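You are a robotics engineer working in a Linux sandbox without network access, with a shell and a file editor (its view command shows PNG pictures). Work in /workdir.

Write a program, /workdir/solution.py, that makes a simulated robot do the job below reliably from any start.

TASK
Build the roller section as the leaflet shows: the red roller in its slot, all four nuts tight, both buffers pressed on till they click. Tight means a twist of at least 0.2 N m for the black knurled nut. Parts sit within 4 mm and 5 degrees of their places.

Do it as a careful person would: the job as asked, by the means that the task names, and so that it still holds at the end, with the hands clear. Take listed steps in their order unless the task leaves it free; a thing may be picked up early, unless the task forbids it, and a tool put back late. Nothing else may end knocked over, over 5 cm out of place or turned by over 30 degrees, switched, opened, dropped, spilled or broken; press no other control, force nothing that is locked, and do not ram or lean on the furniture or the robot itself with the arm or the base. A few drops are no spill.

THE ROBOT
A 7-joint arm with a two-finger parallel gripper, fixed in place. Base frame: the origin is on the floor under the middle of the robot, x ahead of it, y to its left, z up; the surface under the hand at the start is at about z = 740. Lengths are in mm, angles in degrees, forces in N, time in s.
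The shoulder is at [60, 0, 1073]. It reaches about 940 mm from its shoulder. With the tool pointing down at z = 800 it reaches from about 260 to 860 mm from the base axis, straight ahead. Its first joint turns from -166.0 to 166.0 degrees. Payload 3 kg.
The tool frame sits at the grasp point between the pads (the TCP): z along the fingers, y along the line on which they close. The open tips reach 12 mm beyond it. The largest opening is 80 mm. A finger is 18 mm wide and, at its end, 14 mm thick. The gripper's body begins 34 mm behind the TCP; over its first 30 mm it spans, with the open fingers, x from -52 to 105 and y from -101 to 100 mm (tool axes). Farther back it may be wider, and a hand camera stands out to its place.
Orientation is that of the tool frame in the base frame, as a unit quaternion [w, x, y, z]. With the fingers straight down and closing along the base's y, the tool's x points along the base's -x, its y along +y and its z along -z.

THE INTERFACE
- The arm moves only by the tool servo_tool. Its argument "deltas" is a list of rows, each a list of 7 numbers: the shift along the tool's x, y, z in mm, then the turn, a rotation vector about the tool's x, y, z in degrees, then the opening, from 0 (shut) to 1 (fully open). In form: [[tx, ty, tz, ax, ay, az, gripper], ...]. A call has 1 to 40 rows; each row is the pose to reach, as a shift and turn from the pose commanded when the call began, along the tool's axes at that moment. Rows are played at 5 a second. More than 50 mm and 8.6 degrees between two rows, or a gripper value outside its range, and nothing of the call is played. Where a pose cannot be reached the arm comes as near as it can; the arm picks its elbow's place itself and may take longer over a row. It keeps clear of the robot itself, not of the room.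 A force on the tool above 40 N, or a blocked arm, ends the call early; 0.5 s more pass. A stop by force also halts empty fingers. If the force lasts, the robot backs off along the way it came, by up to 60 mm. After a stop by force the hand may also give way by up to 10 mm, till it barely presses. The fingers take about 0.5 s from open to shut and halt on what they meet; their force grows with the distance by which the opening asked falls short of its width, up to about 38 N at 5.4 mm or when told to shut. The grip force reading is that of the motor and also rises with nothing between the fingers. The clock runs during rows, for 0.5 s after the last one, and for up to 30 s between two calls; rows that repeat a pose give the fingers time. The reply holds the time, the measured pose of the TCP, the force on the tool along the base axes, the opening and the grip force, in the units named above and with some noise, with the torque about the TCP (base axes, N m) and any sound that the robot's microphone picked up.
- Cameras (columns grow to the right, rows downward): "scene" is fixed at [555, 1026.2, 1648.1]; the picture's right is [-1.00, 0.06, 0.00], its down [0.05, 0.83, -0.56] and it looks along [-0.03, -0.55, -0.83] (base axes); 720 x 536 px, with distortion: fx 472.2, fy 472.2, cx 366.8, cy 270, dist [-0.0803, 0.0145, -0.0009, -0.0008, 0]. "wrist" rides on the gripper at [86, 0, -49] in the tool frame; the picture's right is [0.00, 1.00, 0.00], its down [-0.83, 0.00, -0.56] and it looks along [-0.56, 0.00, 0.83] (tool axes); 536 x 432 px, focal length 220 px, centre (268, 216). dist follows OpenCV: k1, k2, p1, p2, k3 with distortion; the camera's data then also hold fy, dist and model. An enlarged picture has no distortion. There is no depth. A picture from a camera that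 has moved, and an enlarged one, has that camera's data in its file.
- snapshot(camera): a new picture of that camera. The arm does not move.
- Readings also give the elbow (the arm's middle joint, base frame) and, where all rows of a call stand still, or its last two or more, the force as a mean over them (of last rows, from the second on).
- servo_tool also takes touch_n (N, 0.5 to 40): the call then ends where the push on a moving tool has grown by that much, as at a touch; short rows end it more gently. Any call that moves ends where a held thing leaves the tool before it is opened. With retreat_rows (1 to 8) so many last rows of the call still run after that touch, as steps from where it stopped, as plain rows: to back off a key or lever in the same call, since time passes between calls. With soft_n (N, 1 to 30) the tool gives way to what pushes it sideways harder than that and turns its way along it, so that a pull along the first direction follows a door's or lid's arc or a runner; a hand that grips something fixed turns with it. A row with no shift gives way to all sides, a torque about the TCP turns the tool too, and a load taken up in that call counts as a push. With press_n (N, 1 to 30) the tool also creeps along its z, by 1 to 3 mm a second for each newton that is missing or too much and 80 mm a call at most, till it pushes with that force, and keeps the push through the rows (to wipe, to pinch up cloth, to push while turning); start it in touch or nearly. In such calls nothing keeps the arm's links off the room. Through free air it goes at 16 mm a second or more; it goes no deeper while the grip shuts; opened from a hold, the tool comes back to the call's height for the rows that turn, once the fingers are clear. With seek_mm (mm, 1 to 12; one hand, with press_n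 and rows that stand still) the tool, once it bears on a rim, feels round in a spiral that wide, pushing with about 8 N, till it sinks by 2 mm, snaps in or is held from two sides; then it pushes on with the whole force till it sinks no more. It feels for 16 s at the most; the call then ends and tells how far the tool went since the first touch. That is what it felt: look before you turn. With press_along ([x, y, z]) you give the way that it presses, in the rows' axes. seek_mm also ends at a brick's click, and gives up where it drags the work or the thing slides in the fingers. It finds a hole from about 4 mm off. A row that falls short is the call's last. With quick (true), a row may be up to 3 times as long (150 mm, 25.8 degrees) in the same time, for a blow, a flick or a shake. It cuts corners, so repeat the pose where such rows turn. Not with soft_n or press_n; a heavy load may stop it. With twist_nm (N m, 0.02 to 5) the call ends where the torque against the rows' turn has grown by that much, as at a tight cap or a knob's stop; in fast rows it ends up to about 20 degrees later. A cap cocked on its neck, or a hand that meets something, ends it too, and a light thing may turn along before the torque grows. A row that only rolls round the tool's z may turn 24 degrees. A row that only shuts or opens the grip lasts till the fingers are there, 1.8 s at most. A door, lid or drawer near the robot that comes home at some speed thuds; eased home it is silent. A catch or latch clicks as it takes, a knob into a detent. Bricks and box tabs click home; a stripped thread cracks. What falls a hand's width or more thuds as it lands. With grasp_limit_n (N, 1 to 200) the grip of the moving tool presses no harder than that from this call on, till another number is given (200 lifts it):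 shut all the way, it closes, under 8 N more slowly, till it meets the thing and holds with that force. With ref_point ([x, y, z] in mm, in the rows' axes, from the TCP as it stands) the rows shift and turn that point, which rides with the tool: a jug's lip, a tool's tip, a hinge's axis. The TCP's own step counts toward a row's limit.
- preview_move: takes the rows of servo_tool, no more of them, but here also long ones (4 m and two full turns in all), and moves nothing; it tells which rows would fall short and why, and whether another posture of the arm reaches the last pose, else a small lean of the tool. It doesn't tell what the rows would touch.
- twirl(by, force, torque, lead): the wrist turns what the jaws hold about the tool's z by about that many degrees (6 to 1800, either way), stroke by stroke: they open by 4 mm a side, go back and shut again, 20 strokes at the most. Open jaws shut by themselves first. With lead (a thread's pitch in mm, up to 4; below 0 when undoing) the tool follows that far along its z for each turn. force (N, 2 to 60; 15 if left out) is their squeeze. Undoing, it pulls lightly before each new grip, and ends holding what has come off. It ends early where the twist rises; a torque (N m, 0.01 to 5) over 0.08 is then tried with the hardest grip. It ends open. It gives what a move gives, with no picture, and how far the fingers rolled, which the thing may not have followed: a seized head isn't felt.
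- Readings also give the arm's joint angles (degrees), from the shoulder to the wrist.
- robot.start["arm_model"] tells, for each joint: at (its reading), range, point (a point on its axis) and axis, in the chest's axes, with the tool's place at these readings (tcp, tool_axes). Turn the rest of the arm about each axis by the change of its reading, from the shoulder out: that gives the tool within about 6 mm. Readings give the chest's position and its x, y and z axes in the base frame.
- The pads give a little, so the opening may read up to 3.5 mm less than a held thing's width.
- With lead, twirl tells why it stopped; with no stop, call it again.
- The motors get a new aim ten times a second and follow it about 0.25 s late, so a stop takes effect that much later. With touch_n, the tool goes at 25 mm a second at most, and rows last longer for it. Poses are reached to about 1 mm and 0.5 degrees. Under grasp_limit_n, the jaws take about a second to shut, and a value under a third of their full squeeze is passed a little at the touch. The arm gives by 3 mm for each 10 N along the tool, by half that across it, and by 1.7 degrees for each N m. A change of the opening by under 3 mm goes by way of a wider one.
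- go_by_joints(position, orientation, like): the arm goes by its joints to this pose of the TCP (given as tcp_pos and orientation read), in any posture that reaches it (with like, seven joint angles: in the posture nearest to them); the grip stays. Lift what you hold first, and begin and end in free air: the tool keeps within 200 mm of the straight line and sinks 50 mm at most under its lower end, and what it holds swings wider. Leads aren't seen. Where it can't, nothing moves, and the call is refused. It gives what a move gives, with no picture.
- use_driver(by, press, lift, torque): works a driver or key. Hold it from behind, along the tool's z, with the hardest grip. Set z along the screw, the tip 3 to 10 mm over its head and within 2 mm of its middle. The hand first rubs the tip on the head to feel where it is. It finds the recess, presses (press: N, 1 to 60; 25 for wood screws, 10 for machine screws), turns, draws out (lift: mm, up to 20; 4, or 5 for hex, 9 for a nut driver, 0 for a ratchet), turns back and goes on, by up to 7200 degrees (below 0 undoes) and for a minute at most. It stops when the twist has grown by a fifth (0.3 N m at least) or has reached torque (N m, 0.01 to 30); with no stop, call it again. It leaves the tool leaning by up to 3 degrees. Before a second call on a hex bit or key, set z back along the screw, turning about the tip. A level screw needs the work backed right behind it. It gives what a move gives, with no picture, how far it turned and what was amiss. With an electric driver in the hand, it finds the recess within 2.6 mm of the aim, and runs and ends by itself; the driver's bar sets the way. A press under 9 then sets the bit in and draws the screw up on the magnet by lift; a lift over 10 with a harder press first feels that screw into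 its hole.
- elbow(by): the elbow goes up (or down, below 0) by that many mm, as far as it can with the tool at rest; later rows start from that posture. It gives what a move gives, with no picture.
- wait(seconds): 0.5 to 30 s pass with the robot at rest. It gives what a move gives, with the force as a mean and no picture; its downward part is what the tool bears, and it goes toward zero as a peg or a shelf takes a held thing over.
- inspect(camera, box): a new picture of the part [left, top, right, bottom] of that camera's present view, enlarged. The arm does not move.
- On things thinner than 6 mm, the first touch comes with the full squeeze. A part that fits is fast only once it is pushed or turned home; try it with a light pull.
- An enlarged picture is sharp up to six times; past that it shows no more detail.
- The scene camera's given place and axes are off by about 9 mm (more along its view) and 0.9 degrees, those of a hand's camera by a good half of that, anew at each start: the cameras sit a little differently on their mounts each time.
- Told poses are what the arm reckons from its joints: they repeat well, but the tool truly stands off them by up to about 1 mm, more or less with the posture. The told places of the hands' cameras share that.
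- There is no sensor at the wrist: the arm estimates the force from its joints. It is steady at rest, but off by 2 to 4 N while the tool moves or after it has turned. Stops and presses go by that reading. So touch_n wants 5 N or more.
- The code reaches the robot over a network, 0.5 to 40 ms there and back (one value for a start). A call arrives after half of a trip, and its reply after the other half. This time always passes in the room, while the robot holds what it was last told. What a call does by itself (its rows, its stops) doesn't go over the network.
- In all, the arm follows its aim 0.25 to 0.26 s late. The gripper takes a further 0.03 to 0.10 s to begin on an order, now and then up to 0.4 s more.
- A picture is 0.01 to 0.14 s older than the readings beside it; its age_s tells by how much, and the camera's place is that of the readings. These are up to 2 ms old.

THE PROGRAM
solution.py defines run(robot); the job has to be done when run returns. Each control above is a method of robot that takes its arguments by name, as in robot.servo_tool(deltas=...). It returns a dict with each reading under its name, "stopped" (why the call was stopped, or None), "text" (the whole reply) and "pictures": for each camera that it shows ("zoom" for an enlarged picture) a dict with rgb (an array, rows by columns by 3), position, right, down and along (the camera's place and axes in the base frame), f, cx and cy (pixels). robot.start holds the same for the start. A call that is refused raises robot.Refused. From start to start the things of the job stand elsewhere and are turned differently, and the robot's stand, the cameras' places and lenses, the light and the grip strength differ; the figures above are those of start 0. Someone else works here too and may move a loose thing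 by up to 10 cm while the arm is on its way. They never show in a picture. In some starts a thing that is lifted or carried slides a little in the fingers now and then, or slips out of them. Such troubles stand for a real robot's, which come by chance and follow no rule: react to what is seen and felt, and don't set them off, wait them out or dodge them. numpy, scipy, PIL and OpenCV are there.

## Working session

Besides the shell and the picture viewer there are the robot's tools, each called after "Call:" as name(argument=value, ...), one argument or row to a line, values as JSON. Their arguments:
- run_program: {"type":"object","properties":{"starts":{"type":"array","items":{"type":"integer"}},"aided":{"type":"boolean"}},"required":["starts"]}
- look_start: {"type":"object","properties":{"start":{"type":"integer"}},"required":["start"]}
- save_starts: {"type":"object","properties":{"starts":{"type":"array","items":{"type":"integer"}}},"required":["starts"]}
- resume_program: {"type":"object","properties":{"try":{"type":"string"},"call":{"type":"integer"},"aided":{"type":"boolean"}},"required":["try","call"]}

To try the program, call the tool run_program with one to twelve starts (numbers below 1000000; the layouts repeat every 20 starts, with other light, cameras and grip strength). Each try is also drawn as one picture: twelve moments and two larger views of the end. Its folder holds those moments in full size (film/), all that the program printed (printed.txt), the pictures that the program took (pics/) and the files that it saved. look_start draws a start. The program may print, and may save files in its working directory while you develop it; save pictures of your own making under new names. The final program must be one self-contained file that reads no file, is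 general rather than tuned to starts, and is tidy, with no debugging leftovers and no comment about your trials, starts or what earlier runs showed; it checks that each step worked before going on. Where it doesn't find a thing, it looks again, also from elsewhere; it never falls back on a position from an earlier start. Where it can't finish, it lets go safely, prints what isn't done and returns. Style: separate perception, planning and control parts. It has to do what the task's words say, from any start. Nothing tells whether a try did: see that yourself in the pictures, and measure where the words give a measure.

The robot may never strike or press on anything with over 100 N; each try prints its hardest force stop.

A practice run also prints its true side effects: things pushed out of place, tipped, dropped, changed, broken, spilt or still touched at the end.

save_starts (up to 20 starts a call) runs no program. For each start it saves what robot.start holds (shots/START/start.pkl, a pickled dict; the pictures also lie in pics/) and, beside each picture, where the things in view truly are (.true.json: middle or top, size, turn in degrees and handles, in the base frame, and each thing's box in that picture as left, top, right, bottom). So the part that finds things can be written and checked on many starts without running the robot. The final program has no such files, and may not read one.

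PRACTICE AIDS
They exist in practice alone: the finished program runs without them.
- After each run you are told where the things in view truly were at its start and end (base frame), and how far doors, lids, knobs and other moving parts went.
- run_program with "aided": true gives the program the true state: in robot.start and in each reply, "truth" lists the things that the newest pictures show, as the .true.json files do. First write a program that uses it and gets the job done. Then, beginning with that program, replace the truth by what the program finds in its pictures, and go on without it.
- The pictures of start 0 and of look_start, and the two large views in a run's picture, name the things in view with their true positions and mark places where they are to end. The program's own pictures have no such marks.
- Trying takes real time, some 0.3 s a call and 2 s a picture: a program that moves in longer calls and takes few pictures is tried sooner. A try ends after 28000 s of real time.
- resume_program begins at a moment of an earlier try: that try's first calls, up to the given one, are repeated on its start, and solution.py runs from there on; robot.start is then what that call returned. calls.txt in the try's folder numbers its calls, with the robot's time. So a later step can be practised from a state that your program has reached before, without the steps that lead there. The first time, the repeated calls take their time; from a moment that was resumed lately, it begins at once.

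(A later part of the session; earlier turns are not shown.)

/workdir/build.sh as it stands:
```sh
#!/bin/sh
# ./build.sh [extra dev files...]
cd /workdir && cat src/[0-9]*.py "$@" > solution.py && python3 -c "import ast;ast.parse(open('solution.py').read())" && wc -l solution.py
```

```bash
cd /workdir; cat src/2_planning.py
```

```text
# ======================================================================================
# Planning
# ======================================================================================

SHOULDER, UPPER_ARM, FOREARM, WRIST_OFFSET, WRIST_HEIGHT = np.array([60.0, 0, 1073]), 326.6, 392.8, 88.0, 207.0
FOREARM_KINK, LINK_RADIUS = 12.1, 65.0
ROLL_MIDDLE, ROLL_RANGE = 225.0, 138.0
DOWN = np.diag([1.0, -1.0, -1.0])


def tool_pose(p, yaw, lean=(0, 0, 0)):
    """The tool pointing down with its x heading along yaw, then tipped by the rotation vector lean."""
    return Pose(p, turn(lean) @ turn(Z * yaw) @ DOWN)


def yaw_and_lean(tool):
    """Undoes tool_pose, counting the yaw so that it runs with the last joint."""
    lean = shortest_turn(-Z, tool.z)
    return wrap(heading(turn(-lean) @ tool.x), heading(tool.p - SHOULDER) + ROLL_MIDDLE), lean


def straight(start, goal, step, turn_step=8.0):
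    """Poses from start to goal, eased at both ends, that never take the last joint past its stop."""
    (yaw0, lean0), (yaw1, lean1) = yaw_and_lean(start), yaw_and_lean(goal)
    angle = np.hypot(yaw1 - yaw0, np.linalg.norm(lean1 - lean0))
    need = max(np.linalg.norm(goal.p - start.p) / step, angle / turn_step)
    count = int(np.ceil(need)) + 2 if need > 1 else 1
    k = np.arange(count) + 0.5
    shares = np.cumsum(np.minimum(np.minimum(k, count - k), 2))
    return [tool_pose(start.p + s * (goal.p - start.p), yaw0 + s * (yaw1 - yaw0), lean0 + s * (lean1 - lean0))
            for s in shares / shares[-1]]


def posture(tool):
    """Elbow, wrist and the last joint's distance from its middle, with the elbow up; None if out of reach."""
    flange = tool.p - WRIST_HEIGHT * tool.z
    forearm = unit(flange - SHOULDER)
    for _ in range(3):
        outward = unit(forearm - (forearm @ tool.z) * tool.z)
        wrist = flange - WRIST_OFFSET * outward
        span, way = np.linalg.norm(wrist - SHOULDER), unit(wrist - SHOULDER)
        if span > UPPER_ARM + FOREARM - 12:
            return None
        hinge = unit(np.cross(way, Z))
        lift = np.degrees(np.arccos((UPPER_ARM ** 2 + span ** 2 - FOREARM ** 2) / (2 * UPPER_ARM * span)))
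        elbow = SHOULDER + UPPER_ARM * turn(hinge * lift) @ way
        forearm = turn(-hinge * FOREARM_KINK) @ unit(wrist - elbow)
    return elbow, wrist, wrap(heading(tool.R.T @ outward) - ROLL_MIDDLE)


@functools.cache
def hand_skin(opening):
    """Points on the hand in the tool's axes, and the room that each of them should keep."""
    body = [Solid.spanning(Pose(), *span).skin(7 if span[1][2] > -60 else 16) for span in HAND_BODY]
    fingers = np.vstack([solid.skin(4) for solid in finger_solids(Pose(), opening)])
    points = np.vstack([*body, fingers])
    return points, np.where(np.arange(len(points)) < len(points) - len(fingers), 2.5, 0.5)


class World:
    """What is known of the bench: the frame, the leaflet, the wooden holders and the parts."""

    def __init__(self, frame, leaflet):
        self.frame, self.leaflet, self.wood = frame, leaflet, None
        self.loose, self.fitted, self.phantoms = [], [], []

    def solids(self, without=None):
        parts = [solid for part in self.loose + self.fitted if part is not without and part.seen > 0.72
                 for solid in part.solids()]
        return frame_solids(self.frame) + leaflet_solids(self.leaflet) + parts

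    def gaps(self, points, solids):
        """Each point's distance from the bench and the solids; only small distances are exact."""
        gaps = points[:, 2] - self.frame.p[2]
        middle = points.mean(axis=0)
        radius = np.linalg.norm(points - middle, axis=1).max() + 20
        for solid in solids:
            if solid.distance(middle[None])[0] < radius:
                gaps = np.minimum(gaps, solid.distance(points))
        return gaps

    def credit(self, part):
        """How much to believe in a part: less where a close look has shown nothing before."""
        misses = sum(other.kind is part.kind and np.linalg.norm(other.pose.p - part.pose.p) < 30 for other in self.phantoms)
        return part.seen - 0.3 * misses

    def has_room_for(self, part):
        """Whether a part could be there: not inside the frame, and not afloat."""
        points = part.pose(0.75 * part.kind.faces[0].corners)
        fixed = frame_solids(self.frame) + [solid for other in self.fitted for solid in other.solids()]
        resting = part.corners()[:, 2].min() < self.frame.p[2] + 24 or self.gaps(part.corners(), fixed).min() < 5
        return resting and np.mean(self.gaps(points, fixed) < -2.5) < 0.05

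    def clearance(self, tool, opening, solids):
        """The room to spare round the hand and the arm; below zero where the pose is not to be taken."""
        arm = posture(tool)
        if arm is None or abs(arm[2]) > ROLL_RANGE:
            return -np.inf
        joints = (SHOULDER, arm[0], arm[1], tool.p - WRIST_HEIGHT * tool.z)
        links = np.vstack([np.linspace(a, b, 15) for a, b in zip(joints, joints[1:])])
        skin, keep = hand_skin(round(opening))
        points = tool(skin)
        gaps = self.gaps(points, solids)
        if self.wood:
            gaps = np.minimum(gaps, self.wood.distance(points))
        return min((gaps - keep).min(), leaflet_solids(self.leaflet)[0].distance(links).min() - LINK_RADIUS)

    def open_approach(self, tool, opening, solids):
        """Whether the hand can come to the pose along its own axis."""
        return all(self.clearance(backed(tool, by), opening, solids) > 0 for by in (0, 12, 35, STANDOFF))

    def route(self, start, goal, opening, load=None):
        """Poses to pass on the way from start to goal. load is a carried part, posed in the tool's axes."""
        solids = self.solids()

        def room(tool):
            gap = self.clearance(tool, opening, solids)
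            return min(gap, self.gaps(tool(load.corners()), solids).min()) if load else gap

        needed = min(8, room(start) - 1, room(goal) - 1)
        turning_place = self.frame.p + 40 * self.leaflet.R @ -Y
        low, high = sorted((start.p[2], goal.p[2]))
        heights = (high, high + 40, low + 100, low, high + 100, high + 220)
        for height, detour in itertools.product(heights, (None, start, goal)):
            places = [start] + ([Pose(turning_place, detour.R)] if detour else []) + [goal]
            stops = [start, *[Pose((*place.p[:2], height), place.R) for place in places], goal]
            if all(room(tool) >= needed for a, b in zip(stops, stops[1:]) for tool in straight(a, b, 25)):
                return [b for a, b in zip(stops, stops[1:]) if apart(a, b) > 0.01]
        raise Trouble('there is no clear way for the arm')


STANDOFF = 70.0


def backed(tool, by):
    return tool.shifted(-by * tool.z)


def apart(a, b, lever=57.0):
    """How far two poses differ in mm, with their turn counted at the end of a lever."""
    return np.linalg.norm(a.p - b.p) + lever * np.radians(np.linalg.norm(rotvec(a.R.T @ b.R)))


class Seat:
    """Where a part belongs, and how far above that it first meets the frame."""

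    def __init__(self, name, kind, pose, entry):
        self.name, self.kind, self.pose, self.entry = name, kind, pose, entry
        self.final = pose.shifted(-Z * NUT_TRAVEL) if kind is NUT else pose


def plan_seats(world, red_slot):
    """The leaflet's steps in order; the bar farther from the leaflet goes on first."""
    frame = world.frame
    sides = (-1, 1) if frame.local(world.leaflet.p)[1] > 0 else (1, -1)
    nut_z = RAIL_TOP + 2 * BAR.half[2] + NUT.half[2] + NUT_TRAVEL
    groups = (
        ('roller', [(RED_ROLLER if k == red_slot else GREY_ROLLER, (x, 0, AXLE_Z)) for k, x in enumerate(SLOTS)], 29),
        ('bar', [(BAR, (0, side * RAIL_Y, RAIL_TOP + BAR.half[2])) for side in sides], STUD_TOP - RAIL_TOP),
        ('nut', [(NUT, (x, side * RAIL_Y, nut_z)) for side in sides for x in (-STUD_X, STUD_X)], 4.5),
        ('buffer', [(BUFFER, (PIN_X, side * PIN_Y, BLOCK_TOP + BUFFER.half[2])) for side in sides], PIN_TOP - BLOCK_TOP))
    return [Seat(f'{name} {number}', kind, frame @ Pose(place), entry)
            for name, places, entry in groups for number, (kind, place) in enumerate(places, 1)]


class Hold:
    """A way to grip a part: the tool's pose in the part's axes, the width between the pads, and its cost."""

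    def __init__(self, width, rise, along=0, pitch=0, lean=0, cost=0, yaw=0, tipped=0):
        def tool(side_lean):
            return Pose(X * along, turn(X * (tipped + side_lean)) @ turn(Y * pitch)) @ tool_pose(Z * rise, yaw)

        self.width, self.tool, self.closed = width, tool(lean), tool(0)
        self.cost = cost + abs(lean) + abs(pitch) / 4


# A roller is held by its hubs. A bar is held half a slot off its middle, so that a finger fits between two drums.
ROLLER_HOLDS = [Hold(74, 18.5, lean=lean, cost=3 * abs(lean)) for lean in (0, 3, -3)]
CARRYING_HOLDS = {
    GREY_ROLLER: ROLLER_HOLDS,
    RED_ROLLER: ROLLER_HOLDS,
    BAR: [Hold(16, 10, along, lean=lean, cost=cost) for along, cost in ((-32, 0), (32, 8)) for lean in (0, 3, -3, 6, -6)],
    NUT: [Hold(26, rise, pitch=pitch, cost=rise) for rise in (12.5, 14) for pitch in (0, 10, -10, 20, -20)],
    BUFFER: [Hold(24, 16, pitch=pitch) for pitch in (0, 10, -10, 20, -20)]
            + [Hold(24, rise, pitch=pitch, cost=20) for rise in (6, 12) for pitch in (45, -45, 55, -55)]}
BAR_END_HOLDS = [Hold(width, rise + shallow, along, pitch, lean, shallow, tipped=tipped)
                 for width, rise, tipped in ((16, 8, 0), (8, 11, 90)) for shallow in (0, 2, 4) for along in (-189, 189)
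                 for pitch in (0, 12, -12, 24, -24) for lean in (0, 7, -7, 14, -14, 21, -21)]


def symmetries(kind):
    """The turns that leave a part looking as it did."""
    if kind is BAR:
        return [Pose(R=turn(180 * axis)) for axis in (0 * X, X, Y, Z)]
    flips = (0,) if kind is BUFFER else (0, 180)
    return [Pose(R=turn(X * flip) @ turn(np.eye(3)[kind.round_axis] * spin))
            for flip in flips for spin in range(0, 360, 15)]


def ranked(kind, pose, holds, now):
    """The (tool pose, hold) pairs for a part at pose, the least awkward first."""
    options, yaw_now = [], yaw_and_lean(now)[0]
    for symmetry, hold in itertools.product(symmetries(kind), holds):
        tool = pose @ symmetry @ hold.tool
        if tool.z[2] < -0.55:
            yaw, lean = yaw_and_lean(tool)
            roll = abs(yaw - heading(tool.p - SHOULDER) - ROLL_MIDDLE)
            cost = hold.cost + np.linalg.norm(lean) + abs(yaw - yaw_now) / 60 + max(0, roll - 100) / 3
            options.append((cost, tool, hold))
    return [option[1:] for option in sorted(options, key=lambda option: option[0])]


class Grasp:
    def __init__(self, tool, hold, opening):
        self.tool, self.hold, self.opening = tool, hold, opening


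def grasps(world, part, holds, now, was=None):
    """Yields the grasps that the hand has room for. A part that is only imagined there gives its real self as was."""
    solids = world.solids(without=was or part)
    for tool, hold in ranked(part.kind, part.pose, holds, now):
        for opening in sorted({min(hold.width + spare, FULL_OPENING) for spare in ((7,) if part.kind is NUT else (16, 9))}, reverse=True):
            if world.open_approach(tool, opening, solids) and body_clears(tool, part):
                yield Grasp(tool, hold, opening)
                break


def body_clears(tool, part):
    skin, keep = hand_skin(FULL_OPENING)
    return part.solids()[0].distance(tool(skin[keep > 1])).min() > 2


class Grip:
    """How a part sits in the hand: a hold as it was measured."""

    def __init__(self, kind, tool, width):
        self.kind, self.tool, self.width, self.cost = kind, tool, width, 0

    release = property(lambda self: min(self.width + 9, FULL_OPENING))

    def load(self):
        return Part(self.kind, self.tool.inverse())


def plan_placing(world, seat, grip, now, was=None):
    """The tool's pose that brings the gripped part to its seat, or None."""
    solids, above = world.solids(without=was), {BAR: 8, NUT: 1, BUFFER: 1}.get(seat.kind, 3.5)
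    for tool, _ in ranked(seat.kind, seat.pose, [grip], now):
        if all(world.clearance(tool.shifted(Z * rise), grip.release, solids) > 0 for rise in (above, 40)):
            return tool
    return None


def plan_pick(world, part, seat, now, was=None):
    """A grasp from which the part can go straight to its seat, or None."""
    usable = {}
    for grasp in grasps(world, part, CARRYING_HOLDS[part.kind], now, was):
        if grasp.hold not in usable:
            grip = Grip(part.kind, grasp.hold.closed, grasp.hold.width)
            usable[grasp.hold] = plan_placing(world, seat, grip, now, was or part)
        if usable[grasp.hold]:
            return grasp
    return None


def plan_pull(world, bar, seat, now):
    """For a bar that the hand cannot take by its middle: a grasp of one end, and the tool's poses that pull it
    lengthwise into the open and, if it stands on edge, tip it over. None if there is no such way."""
    solids, on_edge = world.solids(without=bar), abs(bar.pose.z[2]) < 0.7
    for grasp in itertools.islice(grasps(world, bar, BAR_END_HOLDS, now), 6):
        way = bar.pose.x * np.sign(bar.pose.local(grasp.tool.p)[0])
        out, lifted = unit(level(way)), grasp.tool.shifted(Z * 2)
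        for distance in range(0, 300, 15):
            pulled, tool = bar.pose.shifted(out * distance), lifted.shifted(out * distance)
            if world.clearance(tool, grasp.hold.width, solids) < 0:
                break
            lying = Part(BAR, upright((*pulled.p[:2], world.frame.p[2] + BAR.half[2]), heading(out)) if on_edge else pulled)
            if distance < 30 or not plan_pick(world, Part(BAR, lying.pose.shifted(-15 * out)), seat, now, bar):
                continue
            if not on_edge:
                return grasp, [lifted, tool], lying
            tip = tool(Z * 11)
            for rise, roll in itertools.product((20, 26, 34), (40, -40)):
                rolled = tool.turned(way * (roll + rotvec_about(way, tool.z, -Z)), tip).shifted(Z * rise)
                if world.clearance(rolled, grasp.opening, solids) > 0:
                    return grasp, [lifted, tool, tool.shifted(Z * rise), rolled], lying
    return None


def rotvec_about(axis, a, b):
    return shortest_turn(a - axis * (a @ axis), b - axis * (b @ axis)) @ axis


def overview_poses(frame, second):
    """High places from which the hand camera sees the whole bench, looking towards the robot or away from it."""
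    inward = unit(level(SHOULDER - frame.p))
    places = ((-200, 90), (280, 130), (40, 150)) if second else ((0, -10), (-260, -30), (290, 50))
    points = [frame((x, 0, 340)) + inward * offset for x, offset in places]
    return [tool_pose(p, heading(p - SHOULDER) + (180 if second else 340)) for p in points]


def calibration_poses(frame):
    """Low places over both ends of the frame, with the hand turned two ways."""
    yaw = wrap(heading(frame.x), heading(frame.p - SHOULDER) + 270)
    yaw += 0 if abs(yaw - heading(frame.p - SHOULDER) - 270) < 90 else 180
    poses = []
    for end, turned in ((-1, 0), (-1, -90), (1, -90), (1, 0)):
        tool = tool_pose(frame((150 * end, 0, 185)), yaw + turned)
        poses.append(tool.shifted(-25 * tool.x))
    return poses


def inspection_poses(world, part, now):
    """Two places from which the hand camera sees a part well."""
    middle = part.pose.p
    axis = part.pose.x if part.kind is BAR else world.frame.x
    yaw = min((wrap(heading(axis) + flip, heading(middle - SHOULDER) + 260) for flip in (0, 180)),
              key=lambda angle: abs(angle - heading(middle - SHOULDER) - 260))
    solids, poses = world.solids(), []
    for side in (-80, 10):
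        over = middle + bearing(yaw) * (100 if part.kind is BAR else 0) + side * world.leaflet.y
        options = [tool_pose(over + Z * rise + unit(level(SHOULDER - over)) * pull, yaw)
                   for pull in (0, 50, 100, 160) for rise in (115, 160, 220)]
        poses += itertools.islice((tool for tool in options if world.clearance(tool, FULL_OPENING, solids) > 12), 1)
    return poses
```

```bash
cd /workdir; cat src/1_perception.py
```

```text
# ======================================================================================
# Perception
# ======================================================================================

BENCH_RGB = np.array([0.90, 1.0, 0.88])
# Ranges of lightness, red over blue and green over both, each as (low, high, softness).
COLOURS = {
    'bench': ((0.3, 9, 0.1), (-0.1, 0.13, 0.06), (0.07, 0.2, 0.03)),
    'paper': ((0.55, 9, 0.15), (0.05, 0.27, 0.04), (-0.02, 0.075, 0.03)),
    'steel': ((0.85, 9, 0.7), (-0.3, 0.3, 0.1), (-0.1, 0.09, 0.06)),
    'dark': ((-9, 0.58, 0.25), (-0.4, 0.3, 0.2), (-0.2, 0.12, 0.08)),
    'black': ((-9, 0.48, 0.2), (-0.4, 0.65, 0.2), (-0.2, 0.12, 0.08)),
    'grey': ((0.27, 1.15, 0.14), (-0.25, 0.09, 0.08), (-0.1, 0.06, 0.04)),
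    'wood': ((0.3, 9, 0.1), (0.38, 1.0, 0.15), (0.0, 0.22, 0.06)),
    'yellow': ((0.15, 9, 0.1), (0.8, 9, 0.3), (0.27, 9, 0.15)),
    'red': ((0.15, 9, 0.1), (0.55, 9, 0.4), (-9, -0.25, 0.2)),
    'blue': ((0.1, 9, 0.1), (-9, -0.5, 0.4), (-9, 9, 1)),
}


def likeness(colour, rgb):
    """How well balanced pixels fit a colour's name, from 0 to 1."""
    r, g, b = np.moveaxis(rgb + 0.03, -1, 0)
    fit = 1.0
    for value, (low, high, soft) in zip(((r + g + b) / 3, np.log(r / b), np.log(g * g / (r * b)) / 2), COLOURS[colour]):
        fit = fit * np.clip(np.minimum(value - low, high - value) / soft + 0.5, 0, 1)
    return fit


def told_pose(picture):
    axes = np.column_stack([picture[key] for key in ('right', 'down', 'along')])
    return Pose(picture['position'], Rotation.from_matrix(axes).as_matrix())


class Camera:
    """A camera's lens, its gain for each colour and its mount on what carries it: the tool, or else the room."""

    def __init__(self, name, picture, tool=None):
        self.name, self.picture, self.on_hand, self.gain = name, picture, tool is not None, None
        self.mount = told_pose(picture)
        if self.on_hand:
            self.offset = self.mount.p - tool(HAND_CAMERA)
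            self.mount = self.told_mount = Pose(HAND_CAMERA, tool.R.T @ self.mount.R)

    def carrier(self, picture):
        """Where the tool, or the room, stood when the picture was taken."""
        return told_pose(picture).shifted(-self.offset) @ self.told_mount.inverse() if self.on_hand else Pose()


class View:
    """One picture, with where it was taken from and what of the robot stood in its way."""

    def __init__(self, camera, picture, carrier, blockers):
        self.camera, self.carrier, self.blockers, self.gain = camera, carrier, blockers, camera.gain
        self.rgb = cv2.GaussianBlur(np.asarray(picture['rgb'], np.float32), (0, 0), 0.7)
        self.size = np.array(self.rgb.shape[1::-1])
        self.focal = np.array([picture['f'], picture.get('fy', picture['f'])])
        self.centre = np.array([picture['cx'], picture['cy']]) - 0.5
        self.dist = picture.get('dist')

    pose = property(lambda self: self.carrier @ self.camera.mount)

    def project(self, points):
        q = self.pose.local(points)
        xy = q[..., :2] / np.maximum(q[..., 2:], 1.0)
        if self.dist is not None:
            k1, k2, p1, p2, k3 = self.dist
            r2 = np.minimum((xy ** 2).sum(axis=-1, keepdims=True), 1.5)
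            skew = 2 * (xy @ [p2, p1])[..., None]
            xy = xy * (1 + r2 * (k1 + r2 * (k2 + r2 * k3)) + skew) + r2 * [p2, p1]
        return xy * self.focal + self.centre

    def scale(self, points):
        """Pixels per mm at the points."""
        return self.focal[0] / np.maximum(self.pose.local(points)[..., 2], 1.0)

    def shows(self, points, solids=()):
        pixels, eye = self.project(points), self.pose.p
        shown = ((pixels > 3) & (pixels < self.size - 4)).all(axis=1)
        nearer = points + 4 * unit(eye - points)
        for solid in (*self.blockers, *solids):
            if shown.any():
                shown[shown] = ~solid.hides(eye, nearer[shown], 0.7)
        return shown

    def sample(self, pixels):
        """Balanced colours at a two-dimensional array of pixels."""
        return self.gain * cv2.remap(self.rgb, pixels.astype(np.float32), None, cv2.INTER_LINEAR,
                                     borderMode=cv2.BORDER_REPLICATE)

    def balance(self, bench_points):
        """Sets the gains so that the bench has its usual colour, if enough of it shows."""
        points = bench_points[self.shows(bench_points)]
        if len(points) < 40:
            return
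        self.gain = 1.0
        raw = self.sample(self.project(points)[None])[0] + 1
        green = np.log(raw[:, 1] ** 2 / (raw[:, 0] * raw[:, 2])) / 2
        bench = (green > 0.06) & (green < 0.25) & (raw[:, 1] > 0.95 * raw[:, 0]) & (raw[:, 1] > 90)
        if bench.sum() >= 30 or self.camera.gain is None:
            self.camera.gain = BENCH_RGB / np.median(raw[bench] if bench.sum() >= 30 else raw, axis=0)
        self.gain = self.camera.gain


class Trace:
    """The edges that one view shows near the outlines of a model's convex faces."""

    STEPS = np.arange(-27, 24)

    def __init__(self, view, pose, faces, solids, reach):
        self.view = view
        outlines = [self.outline(pose, face) for face in faces]
        points, normals = (np.vstack(column) for column in zip(*outlines))
        colours = np.repeat([face.colour for face in faces], [len(o[0]) for o in outlines])
        shown = view.shows(pose(points), solids)
        self.points, self.normals, self.shown = points[shown], normals[shown], shown.sum()
        self.share = self.shown / sum(face.rim / face.spacing for face in faces)
        self.targets, self.scale = view.project(pose(self.points)), view.scale(pose(self.points))
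        if self.shown:
            self.search(colours[shown], reach)
        self.noise = np.hypot(0.35, max(faces[0].ragged, 0 if view.camera.on_hand else 0.3) * self.scale)

    def outline(self, pose, face):
        corners = face.corners[self.view.pose.local(pose(face.corners))[:, 2] > 8]
        if len(corners) < 3:
            return np.zeros((0, 3)), np.zeros((0, 2))
        pixels = self.view.project(pose(corners))
        ring = cv2.convexHull(pixels.astype(np.float32), returnPoints=False)[:, 0]
        ring = np.append(ring, ring[0])
        run = np.append(0, np.cumsum(np.linalg.norm(np.diff(corners[ring], axis=0), axis=1)))
        at = np.arange(face.spacing / 2, run[-1], face.spacing)
        points = np.column_stack([np.interp(at, run, corners[ring, k]) for k in range(3)])
        tangents = unit(np.diff(pixels[ring], axis=0))[np.searchsorted(run, at) - 1]
        return points, tangents[:, ::-1] * [1, -1]

    def search(self, colours, reach):
        """Moves each target along its normal to the best edge, and drops those that find none."""
        pitch = np.maximum(max(reach / 20, 0.25) * self.scale, 0.6)
        lines = self.targets[:, None] + (pitch[:, None] * self.STEPS)[..., None] * self.normals[:, None]
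        rgb = self.view.sample(lines)
        own = np.zeros(rgb.shape[:2])
        for colour in set(colours):
            own[colours == colour] = likeness(colour, rgb[colours == colour])
        steps = self.STEPS[7:-3]

        def along(values, shift):
            return values[:, 7 + shift:7 + shift + len(steps)]

        contrast = np.linalg.norm(along(rgb, 1) - along(rgb, -1), axis=2)
        offset = pitch[:, None] * steps / np.maximum(reach * self.scale, 2.5)[:, None]
        inside = np.max([along(own, -2), along(own, -3), 0.4 * along(own, -7)], axis=0)
        outside = np.minimum(along(own, 2), along(own, 3))
        merit = np.sqrt(contrast) * inside * (1 - 0.75 * outside) * np.exp(-offset ** 2) * (abs(offset) <= 1)
        rows, best = np.arange(len(rgb)), merit.argmax(axis=1).clip(3, merit.shape[1] - 4)
        found = (merit[rows, best] > 0.05) & (contrast[rows, best] > 0.05)
        for _ in range(2):
            best = best + np.stack([contrast[rows, best + k] for k in (-1, 0, 1)]).argmax(axis=0) - 1
        before, peak, after = (contrast[rows, best + k] for k in (-1, 0, 1))
        shift = np.clip((after - before) / np.maximum(4 * peak - 2 * before - 2 * after, 1e-6), -0.5, 0.5)
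        self.targets = self.targets + (pitch * (steps[best] + shift))[:, None] * self.normals
        self.points, self.normals, self.targets, self.scale = (
            array[found] for array in (self.points, self.normals, self.targets, self.scale))

    def misfit(self, pose, swell):
        """How far the outline, swollen by so many mm, lies outside the edges, in units of their noise."""
        pixels = ((self.view.project(pose(self.points)) - self.targets) * self.normals).sum(axis=1)
        return (pixels + swell * self.scale) / self.noise


def align(views, faces, place, spread, solids, reaches):
    """Finds the values x, each expected within its spread of zero, for which the faces at place(x) fit
    the edges in the views. Returns that pose and the share of the visible outline that bears it out."""
    spread = np.append(spread, 0.25)
    x = np.zeros(len(spread))
    for reach in reaches:
        pose = place(x[:-1] * spread[:-1])
        traces = [Trace(view, pose, faces, solids(pose), reach) for view in views]

        def misfit(values):
            placed = place(values[:-1] * spread[:-1])
            return np.concatenate([trace.misfit(placed, values[-1] * spread[-1]) for trace in traces])

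        errors = misfit(x)
        slopes = np.column_stack([(misfit(x + 0.01 * axis) - errors) / 0.01 for axis in np.eye(len(x))])
        tolerance = np.concatenate([np.maximum(reach * t.scale / t.noise / 3, 1.5) for t in traces])
        trust = np.concatenate([np.full(len(t.points), min(1, 40 / max(t.shown, 1))) for t in traces])
        step = np.zeros(len(x))
        for _ in range(6):
            weights = trust / tolerance / (1 + ((errors + slopes @ step) / tolerance) ** 2) ** 2
            step = -np.linalg.solve(slopes.T * weights @ slopes + np.eye(len(x)), slopes.T * weights @ errors + x)
        x += step
    matched = np.sum(abs(misfit(x)) < 4)
    shown = sum(trace.shown for trace in traces)
    return place(x[:-1] * spread[:-1]), matched / max(shown, 1) * min(1, 4 * sum(t.share for t in traces))


WIDE, NARROW = (12, 8, 5, 3, 2, 1.5), (4, 2.5, 1.5, 1.2)


def refit(views, kind, pose, doubt, solids, reaches):
    """The part of that kind near pose as the views show it; doubt is how far off pose may be, in mm and degrees."""
    spread = np.repeat(np.array(doubt, float), 3)
    if kind.round_axis is not None:
        spread[3 + kind.round_axis] = 0
    return Part(kind, *align(views, kind.faces, pose.nudged, spread, lambda _: solids, reaches))


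class Chart:
    """A map of a level rectangle of the bench, on which patterns of colour are sought."""

    def __init__(self, pose, half, cell):
        self.pose, self.half, self.cell = pose, np.array(half), cell
        xs, ys = (np.arange(-h, h + cell / 2, cell) for h in half)
        self.shape, self.points = (len(xs), len(ys)), pose(grid(xs, ys, (0,)))

    def paint(self, views, colour, height, solids=()):
        """How much of the colour the views show at that height: from -1 to 1, and 0 where none sees it."""
        points = self.points + self.pose.z * height
        total, count = np.zeros(self.shape), np.zeros(self.shape)
        for view in views:
            shown = view.shows(points, solids).reshape(self.shape)
            total += shown * (2 * likeness(colour, view.sample(view.project(points).reshape(*self.shape, 2))) - 1)
            count += shown
        return (total / np.maximum(count, 1)).astype(np.float32)

    def kernel(self, patches, yaw):
        size = int(max(np.hypot(*np.max(np.abs([low, high]), axis=0)) for low, high, _ in patches) / self.cell) + 1
        steps = np.arange(-size, size + 1) * self.cell
        q = (grid(steps, steps, (0,)) @ turn(Z * yaw))[:, :2]
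        label = np.full(len(q), -1)
        for index, (low, high, _) in enumerate(patches):
            label[((q >= low) & (q <= high)).all(axis=1)] = index
        kernel = sum(weight * (label == k) / max(np.sum(label == k), 1) for k, (*_, weight) in enumerate(patches))
        return kernel.reshape(len(steps), -1).astype(np.float32)

    def matches(self, views, pattern, yaws, apart, solids=()):
        """Yields (score, pose) for a pattern, best first. Its layers are (colour, height, patches), and a
        patch is (low corner, high corner, weight); later patches cover earlier ones."""
        layers = [(self.paint(views, colour, height, solids), patches) for colour, height, patches in pattern]
        scores = np.array([sum(cv2.filter2D(paint, -1, self.kernel(patches, yaw), borderType=cv2.BORDER_CONSTANT)
                               for paint, patches in layers).ravel() for yaw in yaws])
        best = scores.max(axis=0) / sum(abs(patch[2]) for _, patches in layers for patch in patches)
        while best.max() > 0:
            k = best.argmax()
            pose = Pose(self.points[k], self.pose.R @ turn(Z * yaws[scores[:, k].argmax()]))
            yield best[k], pose
            best[(abs(pose.local(self.points)[:, :2]) <= apart).all(axis=1)] = 0


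FRAME_PATTERN = [
    ('dark', 15, [((-250, -95), (250, 95), -1), ((-220, -66), (220, 66), 0), ((-190, -25), (190, 25), 1)]),
    ('steel', RAIL_TOP, [((-195, -52), (195, -38), 0.5), ((-195, 38), (195, 52), 0.5),
                         ((204, -30), (222, 30), 0.4), ((-222, -30), (-204, 30), -0.4)])]


def leaflet_pattern():
    layers = [('paper', 0, [((-LEAFLET_HALF, -20), (LEAFLET_HALF, -2), -1)])]
    for height in (10, 50, 100):
        y = height * np.tan(np.radians(LEAFLET_LEAN))
        layers.append(('paper', height, [((-LEAFLET_HALF - 30, y - 6), (LEAFLET_HALF + 30, y + 6), -0.4),
                                         ((-LEAFLET_HALF, y - 6), (LEAFLET_HALF, y + 6), 0.6)]))
    return layers


def spot_frame(view, chart):
    """Roughly where the frame stands, or None."""
    score, pose = next(chart.matches([view], FRAME_PATTERN, np.arange(0, 360, 4), (50, 50)), (0, None))
    return pose if score > 0.35 else None


def fit_frame(views, frame, cameras, spread, reaches):
    """Fits the frame to the views, and with it the cameras' mounts, given as {camera: spread}."""
    mounts = {camera: camera.mount for camera in cameras}

    def place(x):
        for k, camera in enumerate(cameras, 1):
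            camera.mount = mounts[camera].nudged(x[6 * k:6 * k + 6])
        return frame.nudged(x[:6])

    return align(views, FRAME_FACES, place, np.concatenate([spread, *cameras.values()]), frame_solids, reaches)


def find_leaflet(views, chart):
    """The leaflet's stand, from views of its front, or None."""
    for _, pose in itertools.islice(chart.matches(views, leaflet_pattern(), np.arange(0, 360, 3), (100, 100)), 5):
        pose, seen = align(views, LEAFLET_FACES, pose.nudged, (15, 15, 1, 0.3, 0.1, 3), lambda _: (), (20, 12, 6, 3, 2))
        if seen > 0.55:
            return pose
    return None


def read_red_slot(views, leaflet):
    """The slot in which the leaflet's view from above shows the red roller, or None."""
    chart = Chart(leaflet @ SHEET @ Pose(TOP_VIEW_MIDDLE), TOP_VIEW_HALF, 0.5)
    across = chart.pose.local(chart.points)[:, 0]
    bars, red, buffers = (across[chart.paint(views, colour, 0).ravel() > 0] for colour in ('blue', 'red', 'yellow'))
    if len(bars) < 400 or len(red) < 200 or len(buffers) < 30:
        return None
    left, right = np.percentile(bars, [0.5, 99.5])
    middle = (left + right) / 2
    along = (np.median(red) - middle) / (right - left) * 2 * (STUD_X - NUT.half[0]) * np.sign(np.median(buffers) - middle)
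    slot = int(abs(SLOTS - along).argmin())
    return slot if abs(SLOTS[slot] - along) < 20 else None


def find_parts(views, kind, count, chart, world):
    """Up to count loose parts of a kind on the chart. The usual ways for them to lie are tried first."""
    parts, screens = [], leaflet_solids(world.leaflet) + [s for part in world.fitted for s in part.solids()]
    for rise, tipped in itertools.product((7, 52), kind.attitudes):
        if len(parts) >= count:
            break
        half = abs(turn(X * tipped) @ kind.half)
        core = np.maximum(half[:2] - 3, 4)
        pattern = [(kind.faces[0].colour, rise + half[2],
                    [(-half[:2] - 11, half[:2] + 11, -0.7), (-half[:2] - 3, half[:2] + 3, 0), (-core, core, 1)])]
        yaws = [0] if half[0] == half[1] else np.arange(0, 180, 2 if kind is BAR else 15)
        matches = chart.matches(views, pattern, yaws, (2 * half[0] - 8, 2 * half[1] + 2), screens)
        fits = [refit(views, kind, pose @ Pose(Z * (rise + half[2]), turn(X * tipped)), (6, 5), screens, WIDE)
                for score, pose in itertools.islice(matches, count + 5) if score > 0.25]
        for part in sorted(fits, key=world.credit, reverse=True):
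            fresh = not any(part.overlaps(other, views) for other in parts + world.fitted if other.kind is kind)
            if part.seen > kind.proof and fresh and world.has_room_for(part):
                parts.append(part)
    return parts[:count]


def measure(views, part, solids):
    """A loose part's pose from close views, trying each way up that it might be."""
    kind = part.kind
    turns = {BAR: (0, 90), BUFFER: (0, 180)}.get(kind, (0,))
    starts = [squared(Part(kind, part.pose @ Pose(R=turn(X * angle))), 45 if kind is BAR else 10) for angle in turns]
    fits = [refit(views, kind, start.pose, (5, 4), solids, WIDE) for start in starts]
    return squared(max(fits, key=lambda fit: fit.seen), 12 if kind is BAR else 4)


def squared(part, within):
    """The part set level, if it is within so many degrees of that; a bar keeps the slope of its length."""
    up = unit(Z - part.pose.x * part.pose.x[2]) if part.kind is BAR else Z
    tip = min((shortest_turn(axis, up) for axis in (*part.pose.R.T, *-part.pose.R.T)), key=np.linalg.norm)
    return Part(part.kind, part.pose.turned(tip), part.seen) if np.linalg.norm(tip) <= within else part


class Wood:
    """Where the racks, the rest and the tray are."""

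    TOP = 12.0

    def __init__(self, views, chart, solids):
        self.chart = chart
        free = (chart.paint(views, 'wood', self.TOP, solids) < 0.2).astype(np.uint8)
        self.gaps = chart.cell * (cv2.distanceTransform(free, cv2.DIST_L2, 3) - 0.5)

    def distance(self, points):
        q = self.chart.pose.local(points)
        cells = np.clip(np.round((q[:, :2] + self.chart.half) / self.chart.cell), 0, np.array(self.chart.shape) - 1)
        return np.maximum(self.gaps[tuple(cells.astype(int).T)], q[:, 2] - self.TOP)
```

```bash
cd /workdir; cat dev/rec.py dev/mk.sh dev/tr.sh dev/load.py; ls dev runs; ls runs/017*
```

```text
# ---- dev recorder ----
import pickle as _pk, time as _time, traceback as _tb
np.set_printoptions(precision=2, suppress=True, linewidth=200)
_STD = ('clock', 'tcp_pos', 'orientation', 'force', 'moment', 'gripper_width', 'gripper_force', 'joint angles', 'elbow', 'chest position', 'chest axes')
_trace = open('trace.txt', 'w'); _print = print
def print(*a, **k):
    _print(*a, file=_trace, flush=True); _print(*a) if not str(a[0]).startswith(('   ', '~')) else None
class _Rec:
    def __init__(s, robot):
        s._r = robot; s.start = robot.start; s.Refused = robot.Refused; s.log = [('start', {}, s._slim(robot.start))]; s.t0 = _time.time()
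    def _slim(s, r):
        r = dict(r); r['pictures'] = {k: {a: b for a, b in v.items() if a != 'rgb'} for k, v in r.get('pictures', {}).items()}; return r
    def __getattr__(s, name):
        f = getattr(s._r, name)
        def call(**kw):
            r = f(**kw); s.log.append((name, kw, s._slim(r)))
            if name not in ('snapshot', 'inspect'):
                ex = [l for l in r['text'].split('\n') if l.split(':')[0] not in _STD and not l.startswith('joints allow') and not l.startswith('truth')]
                q = r.get('joint angles', [0] * 7)
                print(f"   #{len(s.log)-1} {name[:5]} n={len(kw.get('deltas', []))} { {k: v for k, v in kw.items() if k != 'deltas'} or ''} p={r.get("tcp_pos")} F={r.get("force")} M={r.get("moment")[2]} w={r.get('gripper_width')} q3={q[2]:.0f} q7={q[6]:.0f} t={r.get('clock')} {ex or ''}")
            return r
        return call
_run = run
def run(robot):
    global REC
    REC = _Rec(robot)
    try: _run(REC)
    except Exception: print(_tb.format_exc())
    finally:
        _pk.dump(REC.log, open('log.pkl', 'wb')); print('real time', _time.time() - REC.t0)


def _spy(name, show):
    f = globals()[name]
    def g(*a, **k):
        t = _time.time(); r = f(*a, **k)
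        try: print('~', name, show(r, *a), '(%.1fs)' % (_time.time() - t))
        except Exception as e: print('~', name, 'spy', repr(e))
        return r
    globals()[name] = g
def _pp(p): return f'{p.kind.name} {p.pose.p} x{p.pose.x} z{p.pose.z} seen {p.seen:.2f}'
def _pg(g): return g and f'tool {g.tool.p} yaw/lean {yaw_and_lean(g.tool)} open {g.opening} w {g.hold.width}'
_spy('find_parts', lambda r, *a: ''.join('\n~     ' + _pp(p) for p in r))
_spy('measure', lambda r, *a: _pp(r))
_spy('plan_pick', lambda r, *a: _pg(r))
_spy('plan_pull', lambda r, *a: r and (_pg(r[0]), [s.p for s in r[1]]))
_spy('fit_frame', lambda r, v, f, c, *a: (r[0].p, heading(r[0].x), r[1], [k.mount.p for k in c]))
_spy('find_leaflet', lambda r, *a: r and (r.p, heading(r.x)))
def _spym(name, after=None):
    f = getattr(Job, name)
    def g(self, *a, **k):
        print('~ ==', name, getattr(a[0], 'name', '') if a else '', 'real %.0f' % (_time.time() - REC.t0)); r = f(self, *a, **k)
        if after: print('~', name, after(self))
        return r
    setattr(Job, name, g)
for _n in ('fetch', 'place', 'tighten', 'survey', 'pull_clear', 'put_back', 'recover'): _spym(_n)
_loc = Job.locate
def _locate(self, kind, pose, doubt):
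    f = _loc(self, kind, pose, doubt); print('~ locate', kind.name, f and (pose.local(f.pose.p), rotvec(pose.R.T @ f.pose.R), round(f.seen, 2))); return f
Job.locate = _locate
_ll = Job.last_look
def _last(self, part, tool):
    t = _ll(self, part, tool); print('~ last look', t and t.p - tool.p); return t
Job.last_look = _last
_spym('measure_grip', lambda j: (j.grip.tool.inverse().p, rotvec(DOWN @ j.grip.tool.R.T), 'part', (j.arm.pose @ j.grip.tool.inverse()).p))

# state pickles for resuming
class _P(_pk.Pickler):
    def persistent_id(s, o):
        if isinstance(o, _Rec): return 'REC'
        if isinstance(o, type) and globals().get(o.__name__) is o and o.__name__ in _CLS: return o.__name__
        if isinstance(o, View): return 'Z'
        if isinstance(o, Kind): return next(k for k, v in globals().items() if v is o)
class _U(_pk.Unpickler):
    def persistent_load(s, n): return globals()[n]
_CLS = {k for k, v in list(globals().items()) if isinstance(v, type) and v.__module__ == Job.__module__}
_fetch0, _begin0, _tight0 = Job.fetch, Job.begin, Job.tighten
RESUME = None
def _save(job):
    n = len(REC.log) - 1 + (RESUME[1] if RESUME else 0)
    with open(f'state_{n}.pkl', 'wb') as f: _P(f).dump(job.__dict__)
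    print('~ state', n)
def _fetch(self, seat):
    _save(self); return _fetch0(self, seat)
def _begin(self):
    if not RESUME: return _begin0(self)
def _init(self, robot, _i=Job.__init__):
    if not RESUME: return _i(self, robot)
    import glob as _g
    self.__dict__.update(_U(open(_g.glob(f'/workdir/runs/{RESUME[0]}/state_{RESUME[1]}.pkl')[0], 'rb')).load())
    for q in self.seats: q.final = q.pose.shifted(-Z * NUT_TRAVEL) if q.kind is NUT else q.pose
Job.fetch, Job.begin, Job.__init__ = _fetch, _begin, _init
#!/bin/bash
# usage: dev/mk.sh [run call] [stop_after_n_seats]
cd /workdir; ./build.sh dev/rec.py
if [ -n "$1" ] && [ "$1" != "-" ]; then echo "RESUME = ('$1', $2)" >> solution.py; fi
if [ -n "$3" ]; then cat >> solution.py <<F
_inst0 = Job.install
def _inst(self, seat):
    if len(self.done) >= $3: _save(self); raise SystemError('dev stop')
    return _inst0(self, seat)
Job.install = _inst
F
fi
python3 -c "import ast;ast.parse(open('/workdir/solution.py').read())"
#!/bin/bash
# dev/tr.sh run from-pattern lines
f=$(ls -d /workdir/runs/$1*|head -1)/trace.txt
sed -n "/$2/,\$p" $f | grep -v "== measure_grip" | grep -v "^~ find_parts" | sed -e "s/np.float64//g; s/array//g; s/'mean force: [^']*'//; s/\[\] *$//; s/{'touch_n': \([0-9]*\)}/T\1/; s/ q3=[-0-9]* q7=[-0-9]*//; s/\([0-9]\.[0-9][0-9]\)[0-9]*/\1/g; s/  */ /g" | cut -c1-${4:-190} | head -${3:-80}
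import pickle,glob,cv2,os,sys,numpy as np
sys.path.insert(0,'/workdir/dev')
np.set_printoptions(precision=2,suppress=True,linewidth=200)
def src():
    g={}
    for f in sorted(glob.glob('/workdir/src/[0-9]*.py')): exec(compile(open(f).read(),f,'exec'),g)
    return g
def load(run):
    "log with the pictures put back"
    run=run if '/' in run else glob.glob(f'/workdir/runs/{run}*')[0]
    log=pickle.load(open(run+'/log.pkl','rb'))
    files=sorted(glob.glob(run+'/pics/*.png'))
    files=[f for f in files if not os.path.basename(f).startswith('000')]
    n0=sum(len(r['pictures']) for _,_,r in log[1:]); files=files[len(files)-n0:]
    for k,p in log[0][2]['pictures'].items():
        f=f'{run}/pics/000_{k}.png'
        if os.path.exists(f): p['rgb']=cv2.imread(f)[...,::-1].copy()
    it=iter(files)
    for n,kw,r in log[1:]:
        for k,p in r['pictures'].items():
            f=next(it); assert f.endswith(k+'.png'),(f,k); p['rgb']=cv2.imread(f)[...,::-1].copy(); p['file']=f
    return log
G=src(); globals().update({k:v for k,v in G.items() if not k.startswith('__')})
def toolof(r):
    w,x,y,z=r['orientation']; return Pose(r['tcp_pos'],Rotation.from_quat([x,y,z,w]).as_matrix())
def trueframe(ang=135): return upright(turn(Z*(ang-90))@np.array([705,-85,740.]),ang)
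def draw(view,items,reach=1.5,solids=(),up=1):
    "items: (pose,faces)"
    im=np.clip(view.rgb[...,::-1],0,255).astype(np.uint8).copy()
    if up!=1: im=cv2.resize(im,None,fx=up,fy=up)
    for pose,faces in items:
        t=Trace(view,pose,faces,solids,reach)
        pts=np.vstack([t.outline(pose,f)[0] for f in faces]); 
        if len(pts):
            pts=pose(pts); pts=pts[view.shows(pts,solids)]
            for p in (view.project(pts)+.5)*up-.5: cv2.circle(im,tuple((p*16).astype(int)),12,(0,0,255),-1,cv2.LINE_AA,4)
        e=t.misfit(pose,0)
        for p,k in zip((t.targets+.5)*up-.5,e): cv2.circle(im,tuple((p*16).astype(int)),12,(0,255,0) if abs(k)<4 else (255,0,255),-1,cv2.LINE_AA,4)
    return im
def views_of(log,F=None):
    "list of (call index, View, reply with readings)"
    st=log[0][2]; tool=toolof(st)
    cams={'scene':Camera('scene',st['pictures']['scene']),'wrist':Camera('wrist',st['pictures']['wrist'],tool)}
    out=[]; last=st
    for i,(n,kw,r) in enumerate(log):
        if 'tcp_pos' in r: last=r; tool=toolof(r)
        if n in('snapshot','inspect'):
            cam=cams[kw['camera']]; pic=list(r['pictures'].values())[0]
            hs=hand_solids(tool,last['gripper_width'])
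            v=View(cam,pic,cam.carrier(pic), [hs[0]]+hs[-6:] if cam.name=='wrist' else hs)
            v.file=os.path.basename(pic['file']); v.zoom=n=='inspect'; v.truth=r.get('truth'); v.i=i
            if n=='snapshot' and F is not None: v.balance(F(grid(np.arange(-450,450,20),np.arange(-140,200,20),[0])))
            out.append(v)
    return cams,out

def calibrated(run):
    log=load(run); F=trueframe(); cams,V=views_of(log,F)
    W=[v for v in V if v.camera.name=='wrist'][:12]; W.pop(1); S=[v for v in V if v.camera.name=='scene'][:4]
    P,sup=fit_frame(W,F.nudged([3,-3,0,0,0,.5]),{cams['wrist']:(5,5,7,.6,.6,.6)},(10,10,.5,.05,.05,2),(10,7,4,2.5,1.5,1.5))
    Q=spot_frame(S[0],Chart(P,(300,300),6)); Q,_=fit_frame(S[:1],Q,{},(15,15,.1,.1,.1,3),(12,8,5,3))
    cams['scene'].mount=P@Q.inverse()@cams['scene'].mount
    _,s2=fit_frame(S,P,{cams['scene']:(10,10,15,1,1,1)},(.01,)*6,(8,5,3,2,1.5))
    return log,cams,V,P,(sup,s2)

class _U(pickle.Unpickler):
    def persistent_load(s,n): return None if n=='REC' else G[n]
def state(run,n=None):
    "the Job's dict as saved at call n (default the last)"
    run=run if '/' in run else glob.glob(f'/workdir/runs/{run}*')[0]
    fs={int(f.split('_')[-1][:-4]):f for f in glob.glob(run+'/state_*.pkl')}
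    n=max(k for k in fs if n is None or k<=n)
    import types
    return types.SimpleNamespace(**_U(open(fs[n],'rb')).load())
def replay(run,n=None):
    "state, views by call number (with the run's own calibration), log"
    st=state(run,n); log=load(run); cams={'scene':st.eyes.scene,'wrist':st.eyes.wrist}
    rd=run if '/' in run else glob.glob(f'/workdir/runs/{run}*')[0]
    D={}; last=log[0][2]; tool=toolof(last)
    for i,(n,kw,r) in enumerate(log):
        if 'tcp_pos' in r: last=r; tool=toolof(r)
        if n in('snapshot','inspect'):
            cam=cams[kw['camera']]; pic=list(r['pictures'].values())[0]
            if cam.on_hand: tool=cam.carrier(pic)
            hs=hand_solids(tool,last['gripper_width'])
            v=View(cam,pic,cam.carrier(pic), [hs[0]]+hs[-6:] if cam.name=='wrist' else hs)
            v.file=pic['file']; v.zoom=n=='inspect'; v.i=i; v.tool=tool
            if n=='snapshot': v.balance(st.eyes.bench)
            D[i]=v
    return st,D,log
def sheet(ims,out='/tmp/a.png',cols=3,size=(536,432)):
    ims=[cv2.resize(i,size,interpolation=cv2.INTER_AREA) for i in ims]
    while len(ims)%cols: ims.append(0*ims[0])
    cv2.imwrite(out,np.vstack([np.hstack(ims[k:k+cols]) for k in range(0,len(ims),cols)]))
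dev:
C.pkl
c1.py
c2.py
c3.py
c4.py
c5.py
c6.py
e1.py
e2.py
h1.py
lib0.py
load.py
m1.py
m2.py
m3.py
m4.py
mk.sh
mont.py
p1.py
p2.py
p3.py
p4.py
p5.py
p6.py
rec.py
t1.py
tr.sh

runs:
002_start6
003_start13
004_start1
005_start1
006_start1
007_start1
008_start1
009_start12
009_start13
009_start18
009_start19
010_start1
011_start1
012_start1
013_start1
014_start1
015_start1
016_start1
017_start0
017_start13
017_start15
017_start19
runs/017_start0:
calls.txt
film
film.png
log.pkl
pics
printed.txt
solution.py
state_121.pkl
state_143.pkl
state_184.pkl
state_227.pkl
state_274.pkl
state_28.pkl
state_299.pkl
state_339.pkl
state_415.pkl
state_490.pkl
state_53.pkl
state_568.pkl
state_651.pkl
state_672.pkl
state_75.pkl
state_98.pkl
trace.txt

runs/017_start13:
calls.txt
film
film.png
log.pkl
pics
printed.txt
solution.py
state_122.pkl
state_145.pkl
state_161.pkl
state_182.pkl
state_205.pkl
state_228.pkl
state_249.pkl
state_272.pkl
state_29.pkl
state_296.pkl
state_51.pkl
state_76.pkl
state_99.pkl
trace.txt

runs/017_start15:
calls.txt
film
film.png
log.pkl
pics
printed.txt
solution.py
state_118.pkl
state_140.pkl
state_185.pkl
state_209.pkl
state_223.pkl
state_275.pkl
state_30.pkl
state_372.pkl
state_445.pkl
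state_52.pkl
state_74.pkl
state_96.pkl
trace.txt

runs/017_start19:
calls.txt
film
film.png
log.pkl
pics
printed.txt
solution.py
state_116.pkl
state_140.pkl
state_180.pkl
state_205.pkl
state_246.pkl
state_28.pkl
state_324.pkl
state_403.pkl
state_479.pkl
state_50.pkl
state_72.pkl
state_94.pkl
trace.txt
```

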